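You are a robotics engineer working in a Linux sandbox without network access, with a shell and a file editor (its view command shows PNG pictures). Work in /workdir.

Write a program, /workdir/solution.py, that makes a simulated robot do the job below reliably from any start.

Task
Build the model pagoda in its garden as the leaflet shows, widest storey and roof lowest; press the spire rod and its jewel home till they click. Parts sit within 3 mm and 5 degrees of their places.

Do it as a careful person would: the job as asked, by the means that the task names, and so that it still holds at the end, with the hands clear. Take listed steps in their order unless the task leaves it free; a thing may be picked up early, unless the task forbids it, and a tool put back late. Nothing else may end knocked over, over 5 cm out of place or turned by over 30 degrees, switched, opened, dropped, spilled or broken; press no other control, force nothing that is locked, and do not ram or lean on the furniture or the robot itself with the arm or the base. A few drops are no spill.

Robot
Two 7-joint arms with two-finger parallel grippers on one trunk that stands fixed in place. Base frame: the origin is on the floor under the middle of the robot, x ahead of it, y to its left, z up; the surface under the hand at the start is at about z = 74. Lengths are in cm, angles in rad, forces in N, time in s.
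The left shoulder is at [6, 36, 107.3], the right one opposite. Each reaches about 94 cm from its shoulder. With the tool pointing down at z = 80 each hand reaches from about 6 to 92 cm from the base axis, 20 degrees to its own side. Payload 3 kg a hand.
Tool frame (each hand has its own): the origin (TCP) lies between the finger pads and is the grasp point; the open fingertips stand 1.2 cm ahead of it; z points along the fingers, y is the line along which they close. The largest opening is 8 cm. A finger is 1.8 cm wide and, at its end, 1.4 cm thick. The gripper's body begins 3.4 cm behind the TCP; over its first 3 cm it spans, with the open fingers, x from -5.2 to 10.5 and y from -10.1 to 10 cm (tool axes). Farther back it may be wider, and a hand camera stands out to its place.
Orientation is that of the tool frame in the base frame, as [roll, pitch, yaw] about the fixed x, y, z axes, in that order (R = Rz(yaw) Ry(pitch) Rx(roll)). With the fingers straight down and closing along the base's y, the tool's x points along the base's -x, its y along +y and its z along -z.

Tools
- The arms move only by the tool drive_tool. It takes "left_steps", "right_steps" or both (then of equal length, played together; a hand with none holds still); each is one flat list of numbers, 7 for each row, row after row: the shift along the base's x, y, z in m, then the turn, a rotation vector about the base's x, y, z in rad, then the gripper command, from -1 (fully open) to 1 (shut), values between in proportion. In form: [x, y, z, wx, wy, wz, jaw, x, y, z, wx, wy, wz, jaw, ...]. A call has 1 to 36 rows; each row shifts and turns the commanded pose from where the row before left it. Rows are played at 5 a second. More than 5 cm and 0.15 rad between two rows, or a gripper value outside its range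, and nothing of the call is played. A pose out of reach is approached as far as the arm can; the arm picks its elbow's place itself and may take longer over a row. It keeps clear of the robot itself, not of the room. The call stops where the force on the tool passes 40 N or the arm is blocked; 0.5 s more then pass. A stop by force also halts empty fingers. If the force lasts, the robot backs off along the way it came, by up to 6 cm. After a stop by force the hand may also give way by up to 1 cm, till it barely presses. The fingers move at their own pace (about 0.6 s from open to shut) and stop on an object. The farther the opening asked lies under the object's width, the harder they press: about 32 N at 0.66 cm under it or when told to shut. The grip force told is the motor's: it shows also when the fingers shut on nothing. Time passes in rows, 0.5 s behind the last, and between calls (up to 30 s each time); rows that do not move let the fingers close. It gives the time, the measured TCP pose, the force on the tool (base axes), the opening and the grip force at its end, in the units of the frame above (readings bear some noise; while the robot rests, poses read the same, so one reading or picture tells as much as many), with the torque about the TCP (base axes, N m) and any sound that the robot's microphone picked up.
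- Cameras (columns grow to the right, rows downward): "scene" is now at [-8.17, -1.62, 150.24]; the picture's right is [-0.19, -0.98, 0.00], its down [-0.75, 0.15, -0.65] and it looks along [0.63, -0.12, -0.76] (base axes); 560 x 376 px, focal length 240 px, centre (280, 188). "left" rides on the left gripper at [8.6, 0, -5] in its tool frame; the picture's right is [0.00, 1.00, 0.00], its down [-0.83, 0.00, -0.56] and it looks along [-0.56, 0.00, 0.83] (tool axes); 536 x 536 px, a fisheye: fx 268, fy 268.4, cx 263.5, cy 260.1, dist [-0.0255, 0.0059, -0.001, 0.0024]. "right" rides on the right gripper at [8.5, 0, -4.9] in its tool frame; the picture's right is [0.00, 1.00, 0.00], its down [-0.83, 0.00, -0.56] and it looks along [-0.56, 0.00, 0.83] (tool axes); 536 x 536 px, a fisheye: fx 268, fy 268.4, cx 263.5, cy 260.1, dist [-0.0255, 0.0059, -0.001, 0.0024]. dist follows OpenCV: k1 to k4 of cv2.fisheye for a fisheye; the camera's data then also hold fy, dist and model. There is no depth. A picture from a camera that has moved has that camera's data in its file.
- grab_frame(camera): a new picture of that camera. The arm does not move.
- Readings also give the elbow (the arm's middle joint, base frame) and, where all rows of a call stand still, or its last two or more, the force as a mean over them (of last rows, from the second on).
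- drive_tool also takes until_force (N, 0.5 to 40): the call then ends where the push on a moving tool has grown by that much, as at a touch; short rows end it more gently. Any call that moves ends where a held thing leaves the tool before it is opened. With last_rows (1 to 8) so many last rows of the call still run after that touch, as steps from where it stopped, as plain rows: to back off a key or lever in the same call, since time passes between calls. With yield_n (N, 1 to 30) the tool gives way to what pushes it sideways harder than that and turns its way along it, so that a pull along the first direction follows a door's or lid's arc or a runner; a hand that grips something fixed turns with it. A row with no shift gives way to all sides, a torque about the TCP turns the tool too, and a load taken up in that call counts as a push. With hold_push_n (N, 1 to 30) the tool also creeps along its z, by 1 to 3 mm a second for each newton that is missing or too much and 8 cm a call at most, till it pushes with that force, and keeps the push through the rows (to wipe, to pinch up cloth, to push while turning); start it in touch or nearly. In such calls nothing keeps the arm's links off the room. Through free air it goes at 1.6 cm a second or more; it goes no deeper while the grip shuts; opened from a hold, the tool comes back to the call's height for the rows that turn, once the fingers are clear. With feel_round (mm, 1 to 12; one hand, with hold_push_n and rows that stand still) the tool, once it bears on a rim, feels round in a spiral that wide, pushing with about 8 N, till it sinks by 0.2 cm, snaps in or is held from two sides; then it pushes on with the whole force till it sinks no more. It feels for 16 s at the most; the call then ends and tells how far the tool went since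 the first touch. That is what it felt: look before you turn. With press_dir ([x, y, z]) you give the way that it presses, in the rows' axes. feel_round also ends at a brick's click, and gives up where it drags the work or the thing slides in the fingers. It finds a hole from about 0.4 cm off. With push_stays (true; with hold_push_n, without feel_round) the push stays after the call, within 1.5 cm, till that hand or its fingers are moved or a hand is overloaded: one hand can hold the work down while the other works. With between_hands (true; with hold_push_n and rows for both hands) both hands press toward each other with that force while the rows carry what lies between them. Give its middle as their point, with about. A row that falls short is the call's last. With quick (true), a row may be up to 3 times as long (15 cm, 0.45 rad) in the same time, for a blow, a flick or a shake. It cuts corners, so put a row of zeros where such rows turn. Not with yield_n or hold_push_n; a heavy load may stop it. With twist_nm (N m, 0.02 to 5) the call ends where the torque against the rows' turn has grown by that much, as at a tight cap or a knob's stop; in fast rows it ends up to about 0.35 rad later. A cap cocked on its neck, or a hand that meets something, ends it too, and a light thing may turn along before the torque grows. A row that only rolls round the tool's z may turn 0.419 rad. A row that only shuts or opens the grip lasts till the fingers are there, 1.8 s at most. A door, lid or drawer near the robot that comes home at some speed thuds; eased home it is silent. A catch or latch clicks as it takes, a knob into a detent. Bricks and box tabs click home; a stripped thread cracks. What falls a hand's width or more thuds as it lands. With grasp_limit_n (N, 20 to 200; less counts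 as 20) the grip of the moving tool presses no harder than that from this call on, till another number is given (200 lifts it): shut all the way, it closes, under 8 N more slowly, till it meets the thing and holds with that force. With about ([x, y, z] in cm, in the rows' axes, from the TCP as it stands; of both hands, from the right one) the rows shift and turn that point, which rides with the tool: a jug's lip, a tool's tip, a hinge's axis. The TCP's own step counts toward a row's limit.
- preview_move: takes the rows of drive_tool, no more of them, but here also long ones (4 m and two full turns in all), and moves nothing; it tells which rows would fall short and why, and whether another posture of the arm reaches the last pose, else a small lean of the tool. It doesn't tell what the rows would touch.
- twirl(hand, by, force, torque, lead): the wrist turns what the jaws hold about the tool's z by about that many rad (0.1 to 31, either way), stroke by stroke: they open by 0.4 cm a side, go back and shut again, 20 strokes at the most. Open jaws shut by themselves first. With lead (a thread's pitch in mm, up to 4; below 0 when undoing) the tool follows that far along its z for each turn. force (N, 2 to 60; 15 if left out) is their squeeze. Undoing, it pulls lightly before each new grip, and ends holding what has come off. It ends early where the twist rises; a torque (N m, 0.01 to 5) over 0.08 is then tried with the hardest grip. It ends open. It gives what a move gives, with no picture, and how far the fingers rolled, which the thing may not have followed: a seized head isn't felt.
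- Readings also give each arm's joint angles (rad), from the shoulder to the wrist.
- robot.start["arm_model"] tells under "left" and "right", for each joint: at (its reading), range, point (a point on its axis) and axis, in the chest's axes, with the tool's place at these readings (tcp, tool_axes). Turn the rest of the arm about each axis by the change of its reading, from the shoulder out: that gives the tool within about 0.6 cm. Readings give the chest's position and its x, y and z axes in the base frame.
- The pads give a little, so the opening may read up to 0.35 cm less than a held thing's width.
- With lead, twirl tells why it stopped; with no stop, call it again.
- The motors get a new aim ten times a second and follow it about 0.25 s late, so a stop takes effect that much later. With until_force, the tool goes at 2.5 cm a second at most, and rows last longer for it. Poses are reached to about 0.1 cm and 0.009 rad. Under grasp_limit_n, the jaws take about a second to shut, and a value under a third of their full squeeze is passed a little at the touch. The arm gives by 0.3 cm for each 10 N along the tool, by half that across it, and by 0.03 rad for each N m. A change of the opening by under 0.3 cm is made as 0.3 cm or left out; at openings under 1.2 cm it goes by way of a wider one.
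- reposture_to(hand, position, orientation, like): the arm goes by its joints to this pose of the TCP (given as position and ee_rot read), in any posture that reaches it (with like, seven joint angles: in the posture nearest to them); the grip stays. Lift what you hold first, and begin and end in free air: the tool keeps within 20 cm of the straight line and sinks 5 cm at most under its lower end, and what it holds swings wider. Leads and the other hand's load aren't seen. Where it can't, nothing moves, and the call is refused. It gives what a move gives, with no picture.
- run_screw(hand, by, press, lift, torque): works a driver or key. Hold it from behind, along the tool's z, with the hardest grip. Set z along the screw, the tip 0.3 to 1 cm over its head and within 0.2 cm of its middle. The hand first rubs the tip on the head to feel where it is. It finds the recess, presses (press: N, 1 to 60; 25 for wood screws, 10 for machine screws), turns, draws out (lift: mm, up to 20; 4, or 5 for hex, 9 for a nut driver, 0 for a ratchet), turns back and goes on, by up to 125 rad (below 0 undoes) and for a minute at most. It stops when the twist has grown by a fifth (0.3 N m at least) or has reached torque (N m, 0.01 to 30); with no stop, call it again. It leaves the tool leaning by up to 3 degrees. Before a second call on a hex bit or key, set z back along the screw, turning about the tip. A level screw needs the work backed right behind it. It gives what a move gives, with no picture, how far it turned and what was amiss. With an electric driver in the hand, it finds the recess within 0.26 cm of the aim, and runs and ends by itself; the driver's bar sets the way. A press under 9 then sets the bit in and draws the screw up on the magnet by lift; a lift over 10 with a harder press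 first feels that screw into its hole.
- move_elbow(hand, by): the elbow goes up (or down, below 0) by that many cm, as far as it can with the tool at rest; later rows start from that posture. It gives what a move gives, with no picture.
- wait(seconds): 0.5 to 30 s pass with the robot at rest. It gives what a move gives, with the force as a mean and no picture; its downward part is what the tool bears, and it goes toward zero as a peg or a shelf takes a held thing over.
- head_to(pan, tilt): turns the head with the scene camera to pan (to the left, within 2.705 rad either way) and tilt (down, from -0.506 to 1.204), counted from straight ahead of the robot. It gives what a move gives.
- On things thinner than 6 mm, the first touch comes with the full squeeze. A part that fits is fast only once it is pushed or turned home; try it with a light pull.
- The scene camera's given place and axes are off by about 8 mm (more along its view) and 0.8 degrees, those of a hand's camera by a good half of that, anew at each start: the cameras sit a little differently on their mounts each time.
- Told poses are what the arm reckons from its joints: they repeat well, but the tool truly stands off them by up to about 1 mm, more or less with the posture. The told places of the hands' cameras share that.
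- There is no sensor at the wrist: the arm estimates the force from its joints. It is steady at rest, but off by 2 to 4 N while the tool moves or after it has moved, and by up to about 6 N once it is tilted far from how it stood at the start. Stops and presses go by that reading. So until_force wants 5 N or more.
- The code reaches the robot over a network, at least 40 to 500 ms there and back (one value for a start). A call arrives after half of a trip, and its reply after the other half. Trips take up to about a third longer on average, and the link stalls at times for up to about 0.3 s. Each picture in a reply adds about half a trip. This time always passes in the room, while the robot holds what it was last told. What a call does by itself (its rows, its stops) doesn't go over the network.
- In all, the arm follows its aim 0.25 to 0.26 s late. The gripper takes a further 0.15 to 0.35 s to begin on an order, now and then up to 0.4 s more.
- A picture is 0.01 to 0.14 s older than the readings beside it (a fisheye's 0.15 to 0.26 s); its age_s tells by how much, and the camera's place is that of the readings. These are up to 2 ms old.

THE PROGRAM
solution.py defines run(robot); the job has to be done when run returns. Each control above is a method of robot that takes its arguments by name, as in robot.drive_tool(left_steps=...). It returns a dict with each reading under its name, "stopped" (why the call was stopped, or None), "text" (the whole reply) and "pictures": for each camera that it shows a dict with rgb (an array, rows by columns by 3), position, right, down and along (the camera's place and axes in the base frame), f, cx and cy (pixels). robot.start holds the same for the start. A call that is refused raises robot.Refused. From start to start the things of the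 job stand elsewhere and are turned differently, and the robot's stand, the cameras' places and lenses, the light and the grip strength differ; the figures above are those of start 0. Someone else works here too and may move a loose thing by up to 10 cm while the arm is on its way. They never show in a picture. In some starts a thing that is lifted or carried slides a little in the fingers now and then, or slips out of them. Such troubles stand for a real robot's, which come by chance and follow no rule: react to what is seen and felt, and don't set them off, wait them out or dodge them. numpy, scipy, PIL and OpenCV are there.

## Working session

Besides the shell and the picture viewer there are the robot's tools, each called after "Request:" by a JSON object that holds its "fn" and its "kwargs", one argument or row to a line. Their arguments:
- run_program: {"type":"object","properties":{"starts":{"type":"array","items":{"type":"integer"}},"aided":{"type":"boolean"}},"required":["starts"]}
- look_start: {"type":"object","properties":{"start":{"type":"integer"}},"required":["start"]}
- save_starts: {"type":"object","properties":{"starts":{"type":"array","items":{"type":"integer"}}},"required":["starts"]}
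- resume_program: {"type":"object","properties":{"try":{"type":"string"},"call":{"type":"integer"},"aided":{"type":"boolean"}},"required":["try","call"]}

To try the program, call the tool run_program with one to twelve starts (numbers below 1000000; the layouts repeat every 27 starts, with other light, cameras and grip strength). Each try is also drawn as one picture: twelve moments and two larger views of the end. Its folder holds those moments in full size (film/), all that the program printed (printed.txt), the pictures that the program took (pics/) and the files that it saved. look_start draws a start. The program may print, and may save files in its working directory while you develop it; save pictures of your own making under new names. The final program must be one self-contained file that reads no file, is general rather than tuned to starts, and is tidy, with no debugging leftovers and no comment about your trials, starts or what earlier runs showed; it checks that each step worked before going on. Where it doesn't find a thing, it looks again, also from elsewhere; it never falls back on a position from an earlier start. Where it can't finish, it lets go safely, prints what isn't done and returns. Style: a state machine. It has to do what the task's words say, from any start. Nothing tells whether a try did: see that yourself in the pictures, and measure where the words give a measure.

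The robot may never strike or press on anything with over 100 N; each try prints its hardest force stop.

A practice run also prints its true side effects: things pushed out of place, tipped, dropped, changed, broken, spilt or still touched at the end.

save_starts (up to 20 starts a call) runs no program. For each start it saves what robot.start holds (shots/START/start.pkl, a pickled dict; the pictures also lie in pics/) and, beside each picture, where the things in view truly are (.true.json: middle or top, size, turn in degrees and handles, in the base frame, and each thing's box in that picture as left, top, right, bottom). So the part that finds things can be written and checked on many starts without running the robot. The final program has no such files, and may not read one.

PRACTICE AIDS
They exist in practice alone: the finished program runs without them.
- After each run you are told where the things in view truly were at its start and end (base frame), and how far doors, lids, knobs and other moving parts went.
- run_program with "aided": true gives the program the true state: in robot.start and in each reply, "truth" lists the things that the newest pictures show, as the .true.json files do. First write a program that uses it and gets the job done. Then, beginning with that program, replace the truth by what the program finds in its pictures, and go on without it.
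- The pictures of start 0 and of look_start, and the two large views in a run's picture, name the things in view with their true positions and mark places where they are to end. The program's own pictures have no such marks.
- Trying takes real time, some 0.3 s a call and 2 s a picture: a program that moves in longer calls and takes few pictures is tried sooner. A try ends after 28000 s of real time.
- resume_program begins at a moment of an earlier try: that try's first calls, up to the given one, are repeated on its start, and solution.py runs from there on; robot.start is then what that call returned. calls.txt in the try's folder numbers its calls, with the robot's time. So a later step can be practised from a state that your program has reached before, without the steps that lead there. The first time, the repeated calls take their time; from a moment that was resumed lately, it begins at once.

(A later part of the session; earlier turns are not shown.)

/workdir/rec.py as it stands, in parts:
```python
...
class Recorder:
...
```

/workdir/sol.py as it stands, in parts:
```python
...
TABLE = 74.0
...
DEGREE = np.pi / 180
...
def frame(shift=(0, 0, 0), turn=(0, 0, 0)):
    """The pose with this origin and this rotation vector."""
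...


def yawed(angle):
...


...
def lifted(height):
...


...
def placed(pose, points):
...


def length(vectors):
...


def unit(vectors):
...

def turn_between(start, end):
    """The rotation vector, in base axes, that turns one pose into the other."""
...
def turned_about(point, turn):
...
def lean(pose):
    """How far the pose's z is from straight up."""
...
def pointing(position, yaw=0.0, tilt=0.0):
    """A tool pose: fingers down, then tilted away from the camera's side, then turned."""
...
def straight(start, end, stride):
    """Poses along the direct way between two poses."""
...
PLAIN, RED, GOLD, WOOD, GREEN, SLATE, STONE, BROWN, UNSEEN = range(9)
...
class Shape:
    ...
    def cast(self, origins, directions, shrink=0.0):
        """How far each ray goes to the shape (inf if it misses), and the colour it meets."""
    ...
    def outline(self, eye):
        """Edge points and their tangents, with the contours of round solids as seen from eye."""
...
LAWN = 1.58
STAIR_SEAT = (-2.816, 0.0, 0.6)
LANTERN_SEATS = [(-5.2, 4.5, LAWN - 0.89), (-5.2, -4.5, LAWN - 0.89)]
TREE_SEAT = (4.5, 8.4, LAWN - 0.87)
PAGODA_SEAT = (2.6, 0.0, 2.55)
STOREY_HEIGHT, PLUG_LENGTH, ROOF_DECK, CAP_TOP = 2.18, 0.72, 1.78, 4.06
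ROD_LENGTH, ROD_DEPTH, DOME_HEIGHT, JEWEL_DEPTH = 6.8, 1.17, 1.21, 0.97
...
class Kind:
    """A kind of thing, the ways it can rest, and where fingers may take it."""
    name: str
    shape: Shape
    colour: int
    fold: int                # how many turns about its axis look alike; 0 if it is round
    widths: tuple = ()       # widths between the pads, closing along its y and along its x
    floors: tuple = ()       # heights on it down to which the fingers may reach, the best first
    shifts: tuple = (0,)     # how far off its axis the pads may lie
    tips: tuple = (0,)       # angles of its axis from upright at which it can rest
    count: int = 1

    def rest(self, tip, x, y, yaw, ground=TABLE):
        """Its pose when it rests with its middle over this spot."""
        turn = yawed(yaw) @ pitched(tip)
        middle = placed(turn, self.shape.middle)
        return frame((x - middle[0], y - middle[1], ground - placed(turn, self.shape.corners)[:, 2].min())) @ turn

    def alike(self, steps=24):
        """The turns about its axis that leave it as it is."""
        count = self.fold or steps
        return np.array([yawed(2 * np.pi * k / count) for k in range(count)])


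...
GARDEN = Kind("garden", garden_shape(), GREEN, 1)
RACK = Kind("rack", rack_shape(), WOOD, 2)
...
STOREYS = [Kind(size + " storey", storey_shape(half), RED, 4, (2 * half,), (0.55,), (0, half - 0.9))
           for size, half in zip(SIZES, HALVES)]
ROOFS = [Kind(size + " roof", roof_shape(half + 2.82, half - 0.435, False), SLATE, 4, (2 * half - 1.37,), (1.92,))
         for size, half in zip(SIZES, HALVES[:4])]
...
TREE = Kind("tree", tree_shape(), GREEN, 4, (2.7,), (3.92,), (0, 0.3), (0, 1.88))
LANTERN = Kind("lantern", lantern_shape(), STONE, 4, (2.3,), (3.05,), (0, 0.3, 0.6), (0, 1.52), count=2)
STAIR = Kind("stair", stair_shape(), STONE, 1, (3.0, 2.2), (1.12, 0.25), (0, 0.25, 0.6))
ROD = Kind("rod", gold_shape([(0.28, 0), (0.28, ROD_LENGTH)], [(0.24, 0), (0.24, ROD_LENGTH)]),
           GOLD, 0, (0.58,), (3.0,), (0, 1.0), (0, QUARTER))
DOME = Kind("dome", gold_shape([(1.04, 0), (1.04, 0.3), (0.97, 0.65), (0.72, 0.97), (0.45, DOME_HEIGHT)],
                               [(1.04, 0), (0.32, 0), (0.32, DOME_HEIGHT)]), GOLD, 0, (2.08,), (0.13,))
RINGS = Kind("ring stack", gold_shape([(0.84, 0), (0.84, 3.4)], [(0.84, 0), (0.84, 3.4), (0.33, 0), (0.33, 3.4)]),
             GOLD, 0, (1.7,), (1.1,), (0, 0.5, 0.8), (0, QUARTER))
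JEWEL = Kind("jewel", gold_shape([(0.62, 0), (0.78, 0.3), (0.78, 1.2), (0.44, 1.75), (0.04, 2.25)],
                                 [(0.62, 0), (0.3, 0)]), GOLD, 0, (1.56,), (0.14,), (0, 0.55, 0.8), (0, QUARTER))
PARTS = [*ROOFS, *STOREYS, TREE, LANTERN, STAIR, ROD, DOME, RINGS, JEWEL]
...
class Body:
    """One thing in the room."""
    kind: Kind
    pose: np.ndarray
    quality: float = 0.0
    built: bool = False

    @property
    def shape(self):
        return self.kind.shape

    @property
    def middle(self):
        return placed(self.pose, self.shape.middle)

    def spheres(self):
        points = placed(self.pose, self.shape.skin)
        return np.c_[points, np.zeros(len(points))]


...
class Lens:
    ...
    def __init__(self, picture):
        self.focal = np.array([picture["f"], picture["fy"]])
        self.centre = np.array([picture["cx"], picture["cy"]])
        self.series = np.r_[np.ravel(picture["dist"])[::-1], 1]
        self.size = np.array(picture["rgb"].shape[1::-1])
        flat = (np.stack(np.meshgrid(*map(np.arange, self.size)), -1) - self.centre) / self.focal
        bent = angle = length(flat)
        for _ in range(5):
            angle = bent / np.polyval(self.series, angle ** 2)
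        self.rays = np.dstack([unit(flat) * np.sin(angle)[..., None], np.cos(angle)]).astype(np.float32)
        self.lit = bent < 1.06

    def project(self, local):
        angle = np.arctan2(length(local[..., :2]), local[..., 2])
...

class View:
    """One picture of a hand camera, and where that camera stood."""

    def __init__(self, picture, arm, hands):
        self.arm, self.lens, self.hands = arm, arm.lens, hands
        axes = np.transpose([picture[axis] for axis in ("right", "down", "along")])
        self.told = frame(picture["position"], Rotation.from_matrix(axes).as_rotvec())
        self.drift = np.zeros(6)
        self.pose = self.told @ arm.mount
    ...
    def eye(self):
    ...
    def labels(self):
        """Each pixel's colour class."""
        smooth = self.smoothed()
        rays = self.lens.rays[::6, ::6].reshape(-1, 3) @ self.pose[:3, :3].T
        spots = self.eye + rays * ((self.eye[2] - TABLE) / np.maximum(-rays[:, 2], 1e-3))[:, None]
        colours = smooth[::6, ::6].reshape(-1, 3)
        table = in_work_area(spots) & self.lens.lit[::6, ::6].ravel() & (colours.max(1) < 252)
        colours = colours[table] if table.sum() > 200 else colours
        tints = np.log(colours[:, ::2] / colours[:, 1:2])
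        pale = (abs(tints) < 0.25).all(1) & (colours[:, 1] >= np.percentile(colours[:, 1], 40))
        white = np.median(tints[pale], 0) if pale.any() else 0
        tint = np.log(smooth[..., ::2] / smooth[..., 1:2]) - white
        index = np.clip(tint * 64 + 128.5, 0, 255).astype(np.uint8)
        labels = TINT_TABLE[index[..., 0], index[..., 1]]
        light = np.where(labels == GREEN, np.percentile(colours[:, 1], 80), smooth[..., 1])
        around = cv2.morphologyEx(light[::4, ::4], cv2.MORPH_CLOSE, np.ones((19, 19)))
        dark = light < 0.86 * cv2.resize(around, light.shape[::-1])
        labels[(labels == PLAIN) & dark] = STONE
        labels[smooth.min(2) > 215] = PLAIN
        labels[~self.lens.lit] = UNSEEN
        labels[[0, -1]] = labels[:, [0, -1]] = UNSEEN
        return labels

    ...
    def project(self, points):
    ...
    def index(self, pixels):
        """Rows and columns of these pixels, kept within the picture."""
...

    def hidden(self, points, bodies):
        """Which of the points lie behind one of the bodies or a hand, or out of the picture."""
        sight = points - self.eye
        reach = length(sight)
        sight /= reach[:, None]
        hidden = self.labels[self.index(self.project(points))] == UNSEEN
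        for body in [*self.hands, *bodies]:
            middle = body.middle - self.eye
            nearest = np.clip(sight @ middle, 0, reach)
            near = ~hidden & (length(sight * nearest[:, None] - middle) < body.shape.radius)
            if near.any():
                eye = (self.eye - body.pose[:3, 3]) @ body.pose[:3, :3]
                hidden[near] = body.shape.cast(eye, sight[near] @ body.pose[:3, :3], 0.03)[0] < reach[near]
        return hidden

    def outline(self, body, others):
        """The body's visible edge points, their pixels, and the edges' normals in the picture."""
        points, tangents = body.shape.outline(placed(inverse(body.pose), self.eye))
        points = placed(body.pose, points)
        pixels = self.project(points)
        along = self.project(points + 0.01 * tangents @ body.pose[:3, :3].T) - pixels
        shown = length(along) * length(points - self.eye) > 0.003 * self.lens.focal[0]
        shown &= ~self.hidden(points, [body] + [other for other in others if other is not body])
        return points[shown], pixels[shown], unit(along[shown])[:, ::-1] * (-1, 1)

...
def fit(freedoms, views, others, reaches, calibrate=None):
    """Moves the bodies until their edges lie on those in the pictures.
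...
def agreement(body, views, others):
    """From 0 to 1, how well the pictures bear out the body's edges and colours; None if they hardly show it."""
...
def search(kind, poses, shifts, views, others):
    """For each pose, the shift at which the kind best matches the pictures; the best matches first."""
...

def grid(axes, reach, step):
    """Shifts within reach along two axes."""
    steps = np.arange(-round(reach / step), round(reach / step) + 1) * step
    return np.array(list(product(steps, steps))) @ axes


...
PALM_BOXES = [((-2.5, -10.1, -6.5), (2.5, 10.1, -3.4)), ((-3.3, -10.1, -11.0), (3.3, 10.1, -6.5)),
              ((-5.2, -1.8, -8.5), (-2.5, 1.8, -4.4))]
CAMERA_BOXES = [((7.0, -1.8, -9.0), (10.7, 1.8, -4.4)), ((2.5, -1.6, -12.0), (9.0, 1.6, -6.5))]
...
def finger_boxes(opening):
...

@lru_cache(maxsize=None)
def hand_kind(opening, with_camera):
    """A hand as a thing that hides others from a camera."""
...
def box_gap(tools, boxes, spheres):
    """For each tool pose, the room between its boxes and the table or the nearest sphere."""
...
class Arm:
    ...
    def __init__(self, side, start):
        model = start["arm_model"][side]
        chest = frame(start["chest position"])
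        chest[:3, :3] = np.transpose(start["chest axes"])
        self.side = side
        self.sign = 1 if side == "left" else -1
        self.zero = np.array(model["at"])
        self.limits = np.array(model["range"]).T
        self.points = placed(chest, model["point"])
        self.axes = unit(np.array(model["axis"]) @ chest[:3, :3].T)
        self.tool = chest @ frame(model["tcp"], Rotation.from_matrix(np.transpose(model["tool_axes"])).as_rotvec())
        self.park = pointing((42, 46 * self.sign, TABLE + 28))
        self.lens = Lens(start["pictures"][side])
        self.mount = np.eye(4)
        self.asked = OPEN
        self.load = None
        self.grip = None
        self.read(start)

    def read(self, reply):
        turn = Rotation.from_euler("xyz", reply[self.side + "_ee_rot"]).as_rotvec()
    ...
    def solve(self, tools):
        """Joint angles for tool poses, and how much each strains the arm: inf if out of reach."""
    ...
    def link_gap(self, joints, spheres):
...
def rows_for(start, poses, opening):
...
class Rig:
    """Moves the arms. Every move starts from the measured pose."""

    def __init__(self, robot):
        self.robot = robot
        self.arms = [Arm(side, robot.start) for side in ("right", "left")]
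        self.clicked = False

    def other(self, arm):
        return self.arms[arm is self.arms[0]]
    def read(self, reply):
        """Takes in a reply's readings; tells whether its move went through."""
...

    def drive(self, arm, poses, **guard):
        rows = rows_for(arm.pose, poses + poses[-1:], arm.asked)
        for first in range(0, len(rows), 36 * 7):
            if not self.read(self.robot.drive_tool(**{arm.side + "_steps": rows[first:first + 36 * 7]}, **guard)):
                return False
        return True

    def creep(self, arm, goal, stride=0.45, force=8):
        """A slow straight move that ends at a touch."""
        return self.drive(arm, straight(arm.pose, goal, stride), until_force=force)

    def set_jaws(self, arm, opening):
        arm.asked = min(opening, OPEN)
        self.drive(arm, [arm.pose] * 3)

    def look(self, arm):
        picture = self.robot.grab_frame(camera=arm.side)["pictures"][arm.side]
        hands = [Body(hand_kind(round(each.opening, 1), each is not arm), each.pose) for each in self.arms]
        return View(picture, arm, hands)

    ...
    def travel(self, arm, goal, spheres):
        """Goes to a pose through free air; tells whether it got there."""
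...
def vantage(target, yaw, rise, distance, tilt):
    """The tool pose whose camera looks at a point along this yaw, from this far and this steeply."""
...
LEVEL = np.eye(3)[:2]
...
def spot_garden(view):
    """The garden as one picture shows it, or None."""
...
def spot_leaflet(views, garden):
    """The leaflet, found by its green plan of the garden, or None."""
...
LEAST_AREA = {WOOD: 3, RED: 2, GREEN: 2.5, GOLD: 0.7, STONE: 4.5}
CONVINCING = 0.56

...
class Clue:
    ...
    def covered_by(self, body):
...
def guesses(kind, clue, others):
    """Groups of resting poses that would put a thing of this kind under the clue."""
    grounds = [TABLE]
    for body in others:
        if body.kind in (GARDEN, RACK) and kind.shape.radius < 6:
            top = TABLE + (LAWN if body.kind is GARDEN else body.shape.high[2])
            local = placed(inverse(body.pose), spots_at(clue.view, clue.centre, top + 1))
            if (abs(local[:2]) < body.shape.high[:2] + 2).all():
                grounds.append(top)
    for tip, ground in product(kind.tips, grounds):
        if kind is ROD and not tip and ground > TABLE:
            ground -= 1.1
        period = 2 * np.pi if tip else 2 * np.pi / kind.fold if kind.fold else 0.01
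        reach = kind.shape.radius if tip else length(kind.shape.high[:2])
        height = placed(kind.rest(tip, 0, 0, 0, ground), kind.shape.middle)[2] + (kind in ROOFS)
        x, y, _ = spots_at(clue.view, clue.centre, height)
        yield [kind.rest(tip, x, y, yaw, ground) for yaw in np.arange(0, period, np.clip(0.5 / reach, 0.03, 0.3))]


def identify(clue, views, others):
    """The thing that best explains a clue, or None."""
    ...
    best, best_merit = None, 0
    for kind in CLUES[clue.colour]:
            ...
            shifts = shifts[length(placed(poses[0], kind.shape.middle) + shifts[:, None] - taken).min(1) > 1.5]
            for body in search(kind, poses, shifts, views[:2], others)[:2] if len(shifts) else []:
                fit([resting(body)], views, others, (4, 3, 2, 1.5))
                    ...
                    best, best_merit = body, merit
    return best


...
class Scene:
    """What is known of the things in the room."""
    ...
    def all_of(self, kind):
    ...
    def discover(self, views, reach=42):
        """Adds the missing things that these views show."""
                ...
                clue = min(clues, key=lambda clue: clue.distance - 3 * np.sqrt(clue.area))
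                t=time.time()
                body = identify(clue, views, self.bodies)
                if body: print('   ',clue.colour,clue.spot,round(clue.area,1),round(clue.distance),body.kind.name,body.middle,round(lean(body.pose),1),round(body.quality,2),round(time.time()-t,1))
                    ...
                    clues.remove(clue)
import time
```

```bash
cd /workdir && python - <<'EOF'
p='src/2_shapes.py'; s=open(p).read()
s=s.replace('''    widths: tuple = ()       # widths between the pads, closing along its y and along its x
    floors: tuple = ()       # heights on it down to which the fingers may reach, the best first
''','''    widths: tuple = ()       # width between the pads, closing along its y and, if it differs, along its x
    floors: tuple = ()       # the height on it down to which the fingers reach, likewise
''')
s=s.replace('''    def alike(self, steps=24):
        """The turns about its axis that leave it as it is."""
        count = self.fold or steps
        return np.array([yawed(2 * np.pi * k / count) for k in range(count)])
''','''    @property
    def sides(self):
        """From how many sides it can be gripped."""
        return 4 if self.fold and self is not TREE else 24
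''')
open(p,'w').write(s)

p='src/3_vision.py'; s=open(p).read()
a=s.index('    def hidden(self'); b=s.index('    def outline(self, body')
s=s[:a]+'''    def hidden(self, points, bodies):
        """Which of the points lie behind one of the bodies or a hand, or out of the picture."""
        return ~self.lens.lit[self.index(self.project(points))] | blocked(self.eye, points, [*self.hands, *bodies])

'''+s[b:]
s=s.replace('''class View:''','''def blocked(eye, points, bodies):
    """Which of the points one of the bodies hides from this eye."""
    reach, sight = length(points - eye), unit(points - eye)
    hidden = np.zeros(len(points), bool)
    for body in bodies:
        middle = body.middle - eye
        nearest = np.clip(sight @ middle, 0, reach)
        near = ~hidden & (length(sight * nearest[:, None] - middle) < body.shape.radius)
        if near.any():
            origin = (eye - body.pose[:3, 3]) @ body.pose[:3, :3]
            hidden[near] = body.shape.cast(origin, sight[near] @ body.pose[:3, :3], 0.03)[0] < reach[near]
    return hidden


class View:''')
s=s.replace('''        self.lit = bent < 1.06
''','''        self.lit = bent < 1.06
        self.lit[[0, -1]] = self.lit[:, [0, -1]] = False
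''')
s=s.replace('''        labels[[0, -1]] = labels[:, [0, -1]] = UNSEEN
''','')
s=s.replace('''def grid(axes''','''def best_fit(matches, views, others, freedom=resting):
    """Fits each of the matches; gives the one that the pictures bear out best."""
    for body in matches:
        fit([freedom(body)], views, others, (4, 3, 2, 1.5))
        body.quality = agreement(body, views, others) or 0
    return max(matches, key=lambda match: match.quality, default=None)


def grid(axes''')
open(p,'w').write(s)

p='src/4_arms.py'; s=open(p).read()
s=s.replace('''        self.grip = None
        self.read(start)
''','''        self.grip = None
        self.read(start)
        self.aim = self.pose
''')
s=s.replace('''    """Moves the arms. Every move starts from the measured pose."""''','''    """Moves the arms and takes their pictures."""''')
a=s.index('    def drive(self, arm'); b=s.index('    def creep(')
s=s[:a]+'''    def drive(self, arm, poses, **guard):
        """Leads the tool through these poses; tells whether it got to the last."""
        rows, goal = rows_for(arm.aim, poses + poses[-1:], arm.asked), poses[-1]
        calls = (self.robot.drive_tool(**{arm.side + "_steps": rows[first:first + 36 * 7]}, **guard)
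                 for first in range(0, len(rows), 36 * 7))
        arrived = all(map(self.read, calls))
        miss = arm.pose[:3, 3] - goal[:3, 3]
        arm.aim = arm.pose
        if arrived and length(miss) < 1.5:
            # The commanded pose lasts from call to call, so only a share of a small miss is made up for.
            arm.aim = frame(goal[:3, 3] + 0.35 * miss, 0.35 * turn_between(goal, arm.pose)) @ frame(-goal[:3, 3]) @ goal
        return arrived and length(miss) < 1.5

'''+s[b:]
s=s.replace("return self.drive(arm, straight(arm.pose, goal, stride), until_force=force)","return self.drive(arm, straight(arm.aim, goal, stride), until_force=force)")
s=s.replace("        self.drive(arm, [arm.pose] * 3)\n","        self.drive(arm, [arm.aim] * 3)\n")
s=s.replace('''    def spheres(self):
        """This arm as''','''    def blind(self, own):
        """The hand as it hides things from its own camera or from the other one."""
        return Body(hand_kind(round(self.opening, 1), not own), self.pose)

    def spheres(self):
        """This arm as''')
s=s.replace('''        hands = [Body(hand_kind(round(each.opening, 1), each is not arm), each.pose) for each in self.arms]
        return View(picture, arm, hands)''','''        return View(picture, arm, [each.blind(each is arm) for each in self.arms])''')
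s=s.replace("@lru_cache(maxsize=None)\ndef hand_kind","@lru_cache(maxsize=32)\ndef hand_kind")
open(p,'w').write(s)

p='src/5_scene.py'; s=open(p).read()
s=s.replace('''    for body in others:
        if body.kind in (GARDEN, RACK) and''','''    for body in others:
        if body.kind in (GARDEN, RACK) and''')
s=s.replace('''        if kind is ROD and not tip and ground > TABLE:
            ground -= 1.1
''','''        if kind is ROD and not tip:
            if ground == TABLE:
                continue
            ground -= 1.1
''')
a=s.index('            for body in search(kind, poses, shifts, views[:2]'); b=s.index('    return best\n')
s=s[:a]+'''            if len(shifts):
                body = best_fit(search(kind, poses, shifts, views[:2], others)[:8 if kind is TREE else 2], views, others)
                covered = clue.covered_by(body).mean()
                merit = body.quality * (0.6 + 0.4 * covered)
                if merit > best_merit and covered > 0.25 and length(body.middle - taken).min() > 1.3:
                    best, best_merit = body, merit
'''+s[b:]
s=s.replace("                t=time.time()\n","")
import re
s=re.sub(r"                if body: print\('   '.*\n","",s)
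s=s.replace("import time\n",'''
    def review(self, views, reach=24):
        """Corrects the loose things that these views show well, and forgets those that are gone."""
        for body in [body for body in self.bodies if body.kind in PARTS and not body.built and not body.held]:
            others = [other for other in self.bodies if other is not body]
            skin = placed(body.pose, body.shape.skin)
            near = [view for view in views
                    if length(view.eye - body.middle) < reach and view.hidden(skin, others).mean() < 0.4]
            if near:
                poses = [turned_about(body.middle, (0, 0, yaw)) @ body.pose for yaw in (0, -0.12, 0.12)]
                matches = search(body.kind, poses, grid(LEVEL, 0.6, 0.1), near, others)[:1]
                match = best_fit([Body(body.kind, body.pose), *matches], near, others)
                body.pose, body.quality = match.pose, match.quality
                if body.quality < PLAUSIBLE:
                    self.bodies.remove(body)

    def spheres(self, without=()):
        return np.vstack([body.spheres() for body in self.bodies if body not in without and not body.held])
''')
s=s.replace("CONVINCING = 0.56","PLAUSIBLE, CONVINCING = 0.45, 0.56")
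open(p,'w').write(s)
p='src/2_shapes.py'; s=open(p).read()
s=s.replace("    built: bool = False\n","    held: bool = False\n    built: bool = False\n")
open(p,'w').write(s)
EOF
cat > src/6_plans.py <<'EOF'
# ---------------------------------------------------------------- plans

SPARE_OPENING = 1.3


@dataclass(eq=False)
class Slot:
    """A place in the model."""
    kind: Kind
    base: "Slot"             # the slot of the part that takes it
    seat: np.ndarray         # its pose on that part
    depth: float             # how far it slides home
    drop: float = 0.0        # how far above its seat it is let go
    snaps: bool = False
    body: Body = None
    tries: int = 0

    @property
    def pose(self):
        return self.base.body.pose @ self.seat


def leaflet_steps(garden):
    ground = Slot(GARDEN, None, np.eye(4), 0, body=garden)
    sockets = [(TREE, TREE_SEAT), (STAIR, STAIR_SEAT)] + [(LANTERN, seat) for seat in LANTERN_SEATS]
    slots = [Slot(kind, ground, frame(seat), LAWN + 0.02 - seat[2]) for kind, seat in sockets]
    below, seat, depth = ground, frame(PAGODA_SEAT), 1.04
    for storey, roof in zip(STOREYS, ROOFS):
        slots.append(Slot(storey, below, seat, depth))
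        slots.append(Slot(roof, slots[-1], lifted(STOREY_HEIGHT - PLUG_LENGTH), PLUG_LENGTH))
        below, seat, depth = slots[-1], lifted(ROOF_DECK), 1.12
    rod, bare = Slot(ROD, below, lifted(CAP_TOP - ROD_DEPTH), ROD_DEPTH, snaps=True), ROD_LENGTH - ROD_DEPTH
    return slots + [rod, Slot(DOME, rod, lifted(ROD_DEPTH), bare, drop=1.3),
                    Slot(RINGS, rod, lifted(ROD_DEPTH + DOME_HEIGHT), bare - DOME_HEIGHT),
                    Slot(JEWEL, rod, lifted(ROD_LENGTH - JEWEL_DEPTH), JEWEL_DEPTH, snaps=True)]


@lru_cache(maxsize=None)
def holds_on(kind):
    """Tool poses on a part, by side and style, with the width between the pads and a cost for each."""
    pad = np.array(list(product(np.linspace(-0.7, 0.7, 8), [-6], np.linspace(-0.9, 1.0, 16))))
    styles = [(tilt * DEGREE, shift * way) for tilt in np.arange(-97.5, 98, 7.5) for shift in kind.shifts
              for way in ((np.sign(tilt),) if tilt else (1, -1) if shift else (1,))]
    tools, widths, costs = [], [], []
    for side, (tilt, shift) in product(range(kind.sides), styles):
        width, floor = (values[side % len(values)] for values in (kind.widths, kind.floors))
        height = floor + 1.2 * abs(np.cos(tilt)) + 0.9 * abs(np.sin(tilt))
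        tool = yawed(2 * np.pi * side / kind.sides) @ pointing((-shift, 0, height), 0, tilt)
        touch = kind.shape.cast(placed(tool, pad), np.tile(tool[:3, 1], (len(pad), 1)))[0].min()
        tools.append(tool)
        widths.append(width)
        costs.append(0.9 * abs(shift) / np.sqrt(width / 2) if 6 - touch > width / 2 - 0.1 else np.inf)
    return [np.reshape(values, (kind.sides, len(styles), *np.shape(values[0]))) for values in (tools, widths, costs)]


def reach_costs(arm, kind, pose, spheres, usable, picking):
    """For each hold, how awkward it is for the arm with the part at this pose; inf where it can't be done."""
    holds, widths, _ = holds_on(kind)
    tools = pose @ holds
    tilts = np.arccos(np.clip(-tools[..., 2, 2], -1, 1)) / (30 * DEGREE)
    usable = usable & (abs(tools[..., 2, 1]) < 0.12) & (tilts < (1.9 if picking else 3.3))
    costs = np.full(usable.shape, np.inf)
    if not usable.any():
        return costs
    tools, widths, tilts = tools[usable], widths[usable], tilts[usable]
    joints, cost = arm.solve(tools)
    cost = np.maximum(cost, arm.solve(lifted(4.5) @ tools)[1])
    cost += tilts + 0.3 * tilts ** 2 if picking else 0.3 * tilts
    spheres = spheres[length(spheres[:, :2] - pose[:2, 3]) < 45]
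    own = Body(kind, pose).spheres()
    for i in np.flatnonzero(np.isfinite(cost)):
        way = np.array([lifted(height) @ tools[i] for height in (0, 1.5, 4)])
        fingers = finger_boxes(widths[i]) + finger_boxes(widths[i] + SPARE_OPENING)
        finger_gap = box_gap(way, fingers, spheres).min()
        palm_gap = min(box_gap(way, PALM_BOXES + CAMERA_BOXES, spheres).min(),
                       box_gap(way[:1], PALM_BOXES + CAMERA_BOXES, own)[0] + 0.8,
                       arm.link_gap(joints[i:i + 1], spheres)[0])
        if finger_gap < 0.05 or palm_gap < 0.5:
            cost[i] = np.inf
        cost[i] += 2 * max(0.6 - finger_gap, 0) + max(1.7 - palm_gap, 0)
    costs[usable] = cost
    return costs


@dataclass
class Transfer:
    """One arm takes a body by a hold and puts it down at a pose: in a slot, or else on the table."""
    arm: Arm
    body: Body
    hold: np.ndarray
    width: float
    target: np.ndarray
    slot: Slot
    cost: float


class Planner:
    """Chooses arm and hold, and where to set a part down when one hold won't do."""

    def __init__(self, arms, scene):
        self.arms, self.scene = arms, scene
        self.failures = []

    def shun(self, arm, tool):
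        """Makes tool poses like this one less likely to be chosen again."""
        self.failures.append((arm, tool))

    def costs(self, arm, body, pose, usable, picking):
        costs = reach_costs(arm, body.kind, pose, self.scene.spheres([body]), usable, picking)
        tools = pose @ holds_on(body.kind)[0]
        for failed_arm, tool in self.failures:
            if failed_arm is arm:
                near = length(tools[..., :3, 3] - tool[:3, 3]) < 2.5
                costs += 3 * near * np.exp(-((tools[..., :3, :3] - tool[:3, :3]) ** 2).sum((2, 3)) / 0.3)
        return costs

    def picks(self, body, pose):
        costs = holds_on(body.kind)[2]
        return [(arm, costs + self.costs(arm, body, pose, np.isfinite(costs), True)) for arm in self.arms]

    def transfer(self, body, picks, target, slot=None):
        """The best way to bring a body to a target, or to a pose that looks the same; None if there is none."""
        kind, best = body.kind, None
        holds, widths, _ = holds_on(kind)
        steps = range(0, kind.sides, kind.sides // (kind.fold or kind.sides)) if lean(target) < 0.5 else [0]
        for arm, pick in picks:
            usable = np.isfinite(pick)
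            place = self.costs(arm, body, target, np.any([np.roll(usable, step, 0) for step in steps], 0), False)
            totals = np.array([pick + np.roll(place, -step, 0) for step in steps])
            step, side, style = np.unravel_index(totals.argmin(), totals.shape)
            if totals.min() < (best.cost if best else np.inf):
                turned = target @ yawed(2 * np.pi * steps[step] / kind.sides)
                best = Transfer(arm, body, holds[side, style], widths[side, style], turned, slot, totals.min())
        return best

    def free_spots(self, body, near):
        """Spots on the table with room for this body and a hand: handy ones near a point come first."""
        spheres = self.scene.spheres([body])[::4]
        spots = np.array(list(product(np.arange(38, 72, 2.5), self.scene.middle[1] + np.arange(-40, 41, 2.5))))
        room = np.array([length(spheres[:, :2] - spot).min() for spot in spots]) - body.shape.radius
        costs = length(spots - near[:2]) / 12 + abs(spots[:, 0] - 52) / 10 + np.maximum(7 - room, 0)
        chosen = []
        for spot in spots[room > 2][np.argsort(costs[room > 2])]:
            if len(chosen) < 3 and all(length(spot - other) > 12 for other in chosen):
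                chosen.append(spot)
        return chosen

    def rests(self, body, near):
        """Poses at which the body might be set down: upright ones first, then lying as it does now."""
        kind = body.kind
        tips = [0] * (kind is not ROD) + [tip for tip in kind.tips[1:] if abs(tip - lean(body.pose)) < 0.4]
        for tip, spot in product(tips, self.free_spots(body, near)):
            yaws = range(0, 360, 45) if tip else range(0, 360, 90) if kind.fold == 1 else (0, 45) if kind.fold else (0,)
            for yaw in yaws:
                yield kind.rest(tip, *spot, yaw * DEGREE)

    def by_way_of_table(self, body, picks, slot):
        for rest in self.rests(body, (body.middle + slot.pose[:3, 3]) / 2):
            first = self.transfer(body, picks, rest)
            if first and self.transfer(body, self.picks(body, first.target), slot.pose, slot):
                return first
        return None

    def making_room(self, body):
        """A transfer that clears a neighbour out of the way of a body."""
        skin = body.spheres()[::5, None, :3]
        gaps = {other: length(other.spheres()[::3, :3] - skin).min() for other in self.scene.bodies
                if other.kind in PARTS and other.kind is not ROD and not other.built and other is not body}
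        for other in sorted((other for other in gaps if gaps[other] < 9), key=gaps.get):
            picks = self.picks(other, other.pose)
            for rest in self.rests(other, other.middle):
                if length(rest[:2, 3] - body.middle[:2]) > 14 and (transfer := self.transfer(other, picks, rest)):
                    return transfer
        return None

    def plan(self, slot):
        """The next transfer towards filling this slot, or None."""
        bodies = sorted((body for body in self.scene.all_of(slot.kind) if not body.built), key=lambda body: -body.quality)
        picks = {body: self.picks(body, body.pose) for body in bodies[:slot.kind.count]}
        direct = filter(None, (self.transfer(body, picks[body], slot.pose, slot) for body in picks))
        return (min(direct, key=lambda transfer: transfer.cost, default=None)
                or next(filter(None, (self.by_way_of_table(body, picks[body], slot) for body in picks)), None)
                or next(filter(None, map(self.making_room, picks)), None))
EOF
cat > src/7_states.py <<'EOF'
# ---------------------------------------------------------------- the job

# Yaw, rise and tilt in degrees of the views round the garden, for the right arm; the left one's are mirrored.
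CALIBRATION_VIEWS = [(0, 50, 0), (-55, 68, -15), (90, 35, 25), (172, 58, -5), (50, 70, -20)]


class Job:
    """The state machine. Each state is a method that returns the next one."""

    def __init__(self, robot):
        self.rig = Rig(robot)
        self.scene = self.planner = self.slot = self.transfer = None
        self.slots, self.views = [], []

    def obstacles(self, *without):
        return self.scene.spheres(without) if self.scene else np.zeros((0, 4))

    def park(self, arm):
        return length(arm.pose[:3, 3] - arm.park[:3, 3]) < 2 or self.rig.travel(arm, arm.park, self.obstacles())

    def look_from(self, arm, poses):
        """Views from those of the poses that the arm can get to."""
        self.park(self.rig.other(arm))
        return [self.rig.look(arm) for pose in poses if self.rig.travel(arm, pose, self.obstacles())]

    def find_garden(self):
        for arm in self.rig.arms:
            for pose in [arm.pose] + [pointing((50, y * arm.sign, TABLE + 28)) for y in (0, 25, 50)]:
                for view in self.look_from(arm, [pose]):
                    if garden := spot_garden(view):
                        self.scene = Scene(garden)
                        return self.calibrate
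        return self.finish

    def calibrate(self):
        garden = self.scene.garden
        for arm in self.rig.arms[::-1]:
            centre = garden.middle + (0, 2 * arm.sign, 0)
            views = self.look_from(arm, [vantage(centre, -arm.sign * yaw * DEGREE, rise * DEGREE, 22, tilt * DEGREE)
                                         for yaw, rise, tilt in CALIBRATION_VIEWS])
            sightings = [(view, seen) for view in views if (seen := spot_garden(view))]
            if len(sightings) > 1:
                calibrate(arm, garden, sightings)
            self.views += views
        self.slots = leaflet_steps(garden)
        self.planner = Planner(self.rig.arms, self.scene)
        return self.survey

    def survey(self):
        for arm in self.rig.arms:
            y = self.scene.middle[1] + arm.sign * np.array([13, 13, 39, 39])
            self.views += self.look_from(arm, [pointing((*spot, TABLE + 20)) for spot in zip((45, 73, 73, 45), y)])
        self.scene.bodies += filter(None, [spot_leaflet(self.views, self.scene.garden)])
        self.scene.discover(self.views)
        self.views = []
        return self.finish

    def finish(self):
        return None


def run(robot):
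    job = Job(robot)
    state = job.find_garden
    while state:
        state = state()
EOF
./build.sh
cat > solution.py <<'EOF'
import sys; sys.path.insert(0,'/workdir')
from sol import *
from rec import Recorder
import pickle,time
def run(robot):
    robot=Recorder(robot); job=Job(robot); state=job.find_garden
    while state: state=state()
    pickle.dump(dict(bodies=[(b.kind.name,b.pose,b.quality) for b in job.scene.bodies],mounts=[a.mount for a in job.rig.arms]),open('scene.pkl','wb'))
    print('lacks',[k.name for k in PARTS if len(job.scene.all_of(k))!=k.count],round(time.process_time()))
EOF
```

```text
(no output)
```

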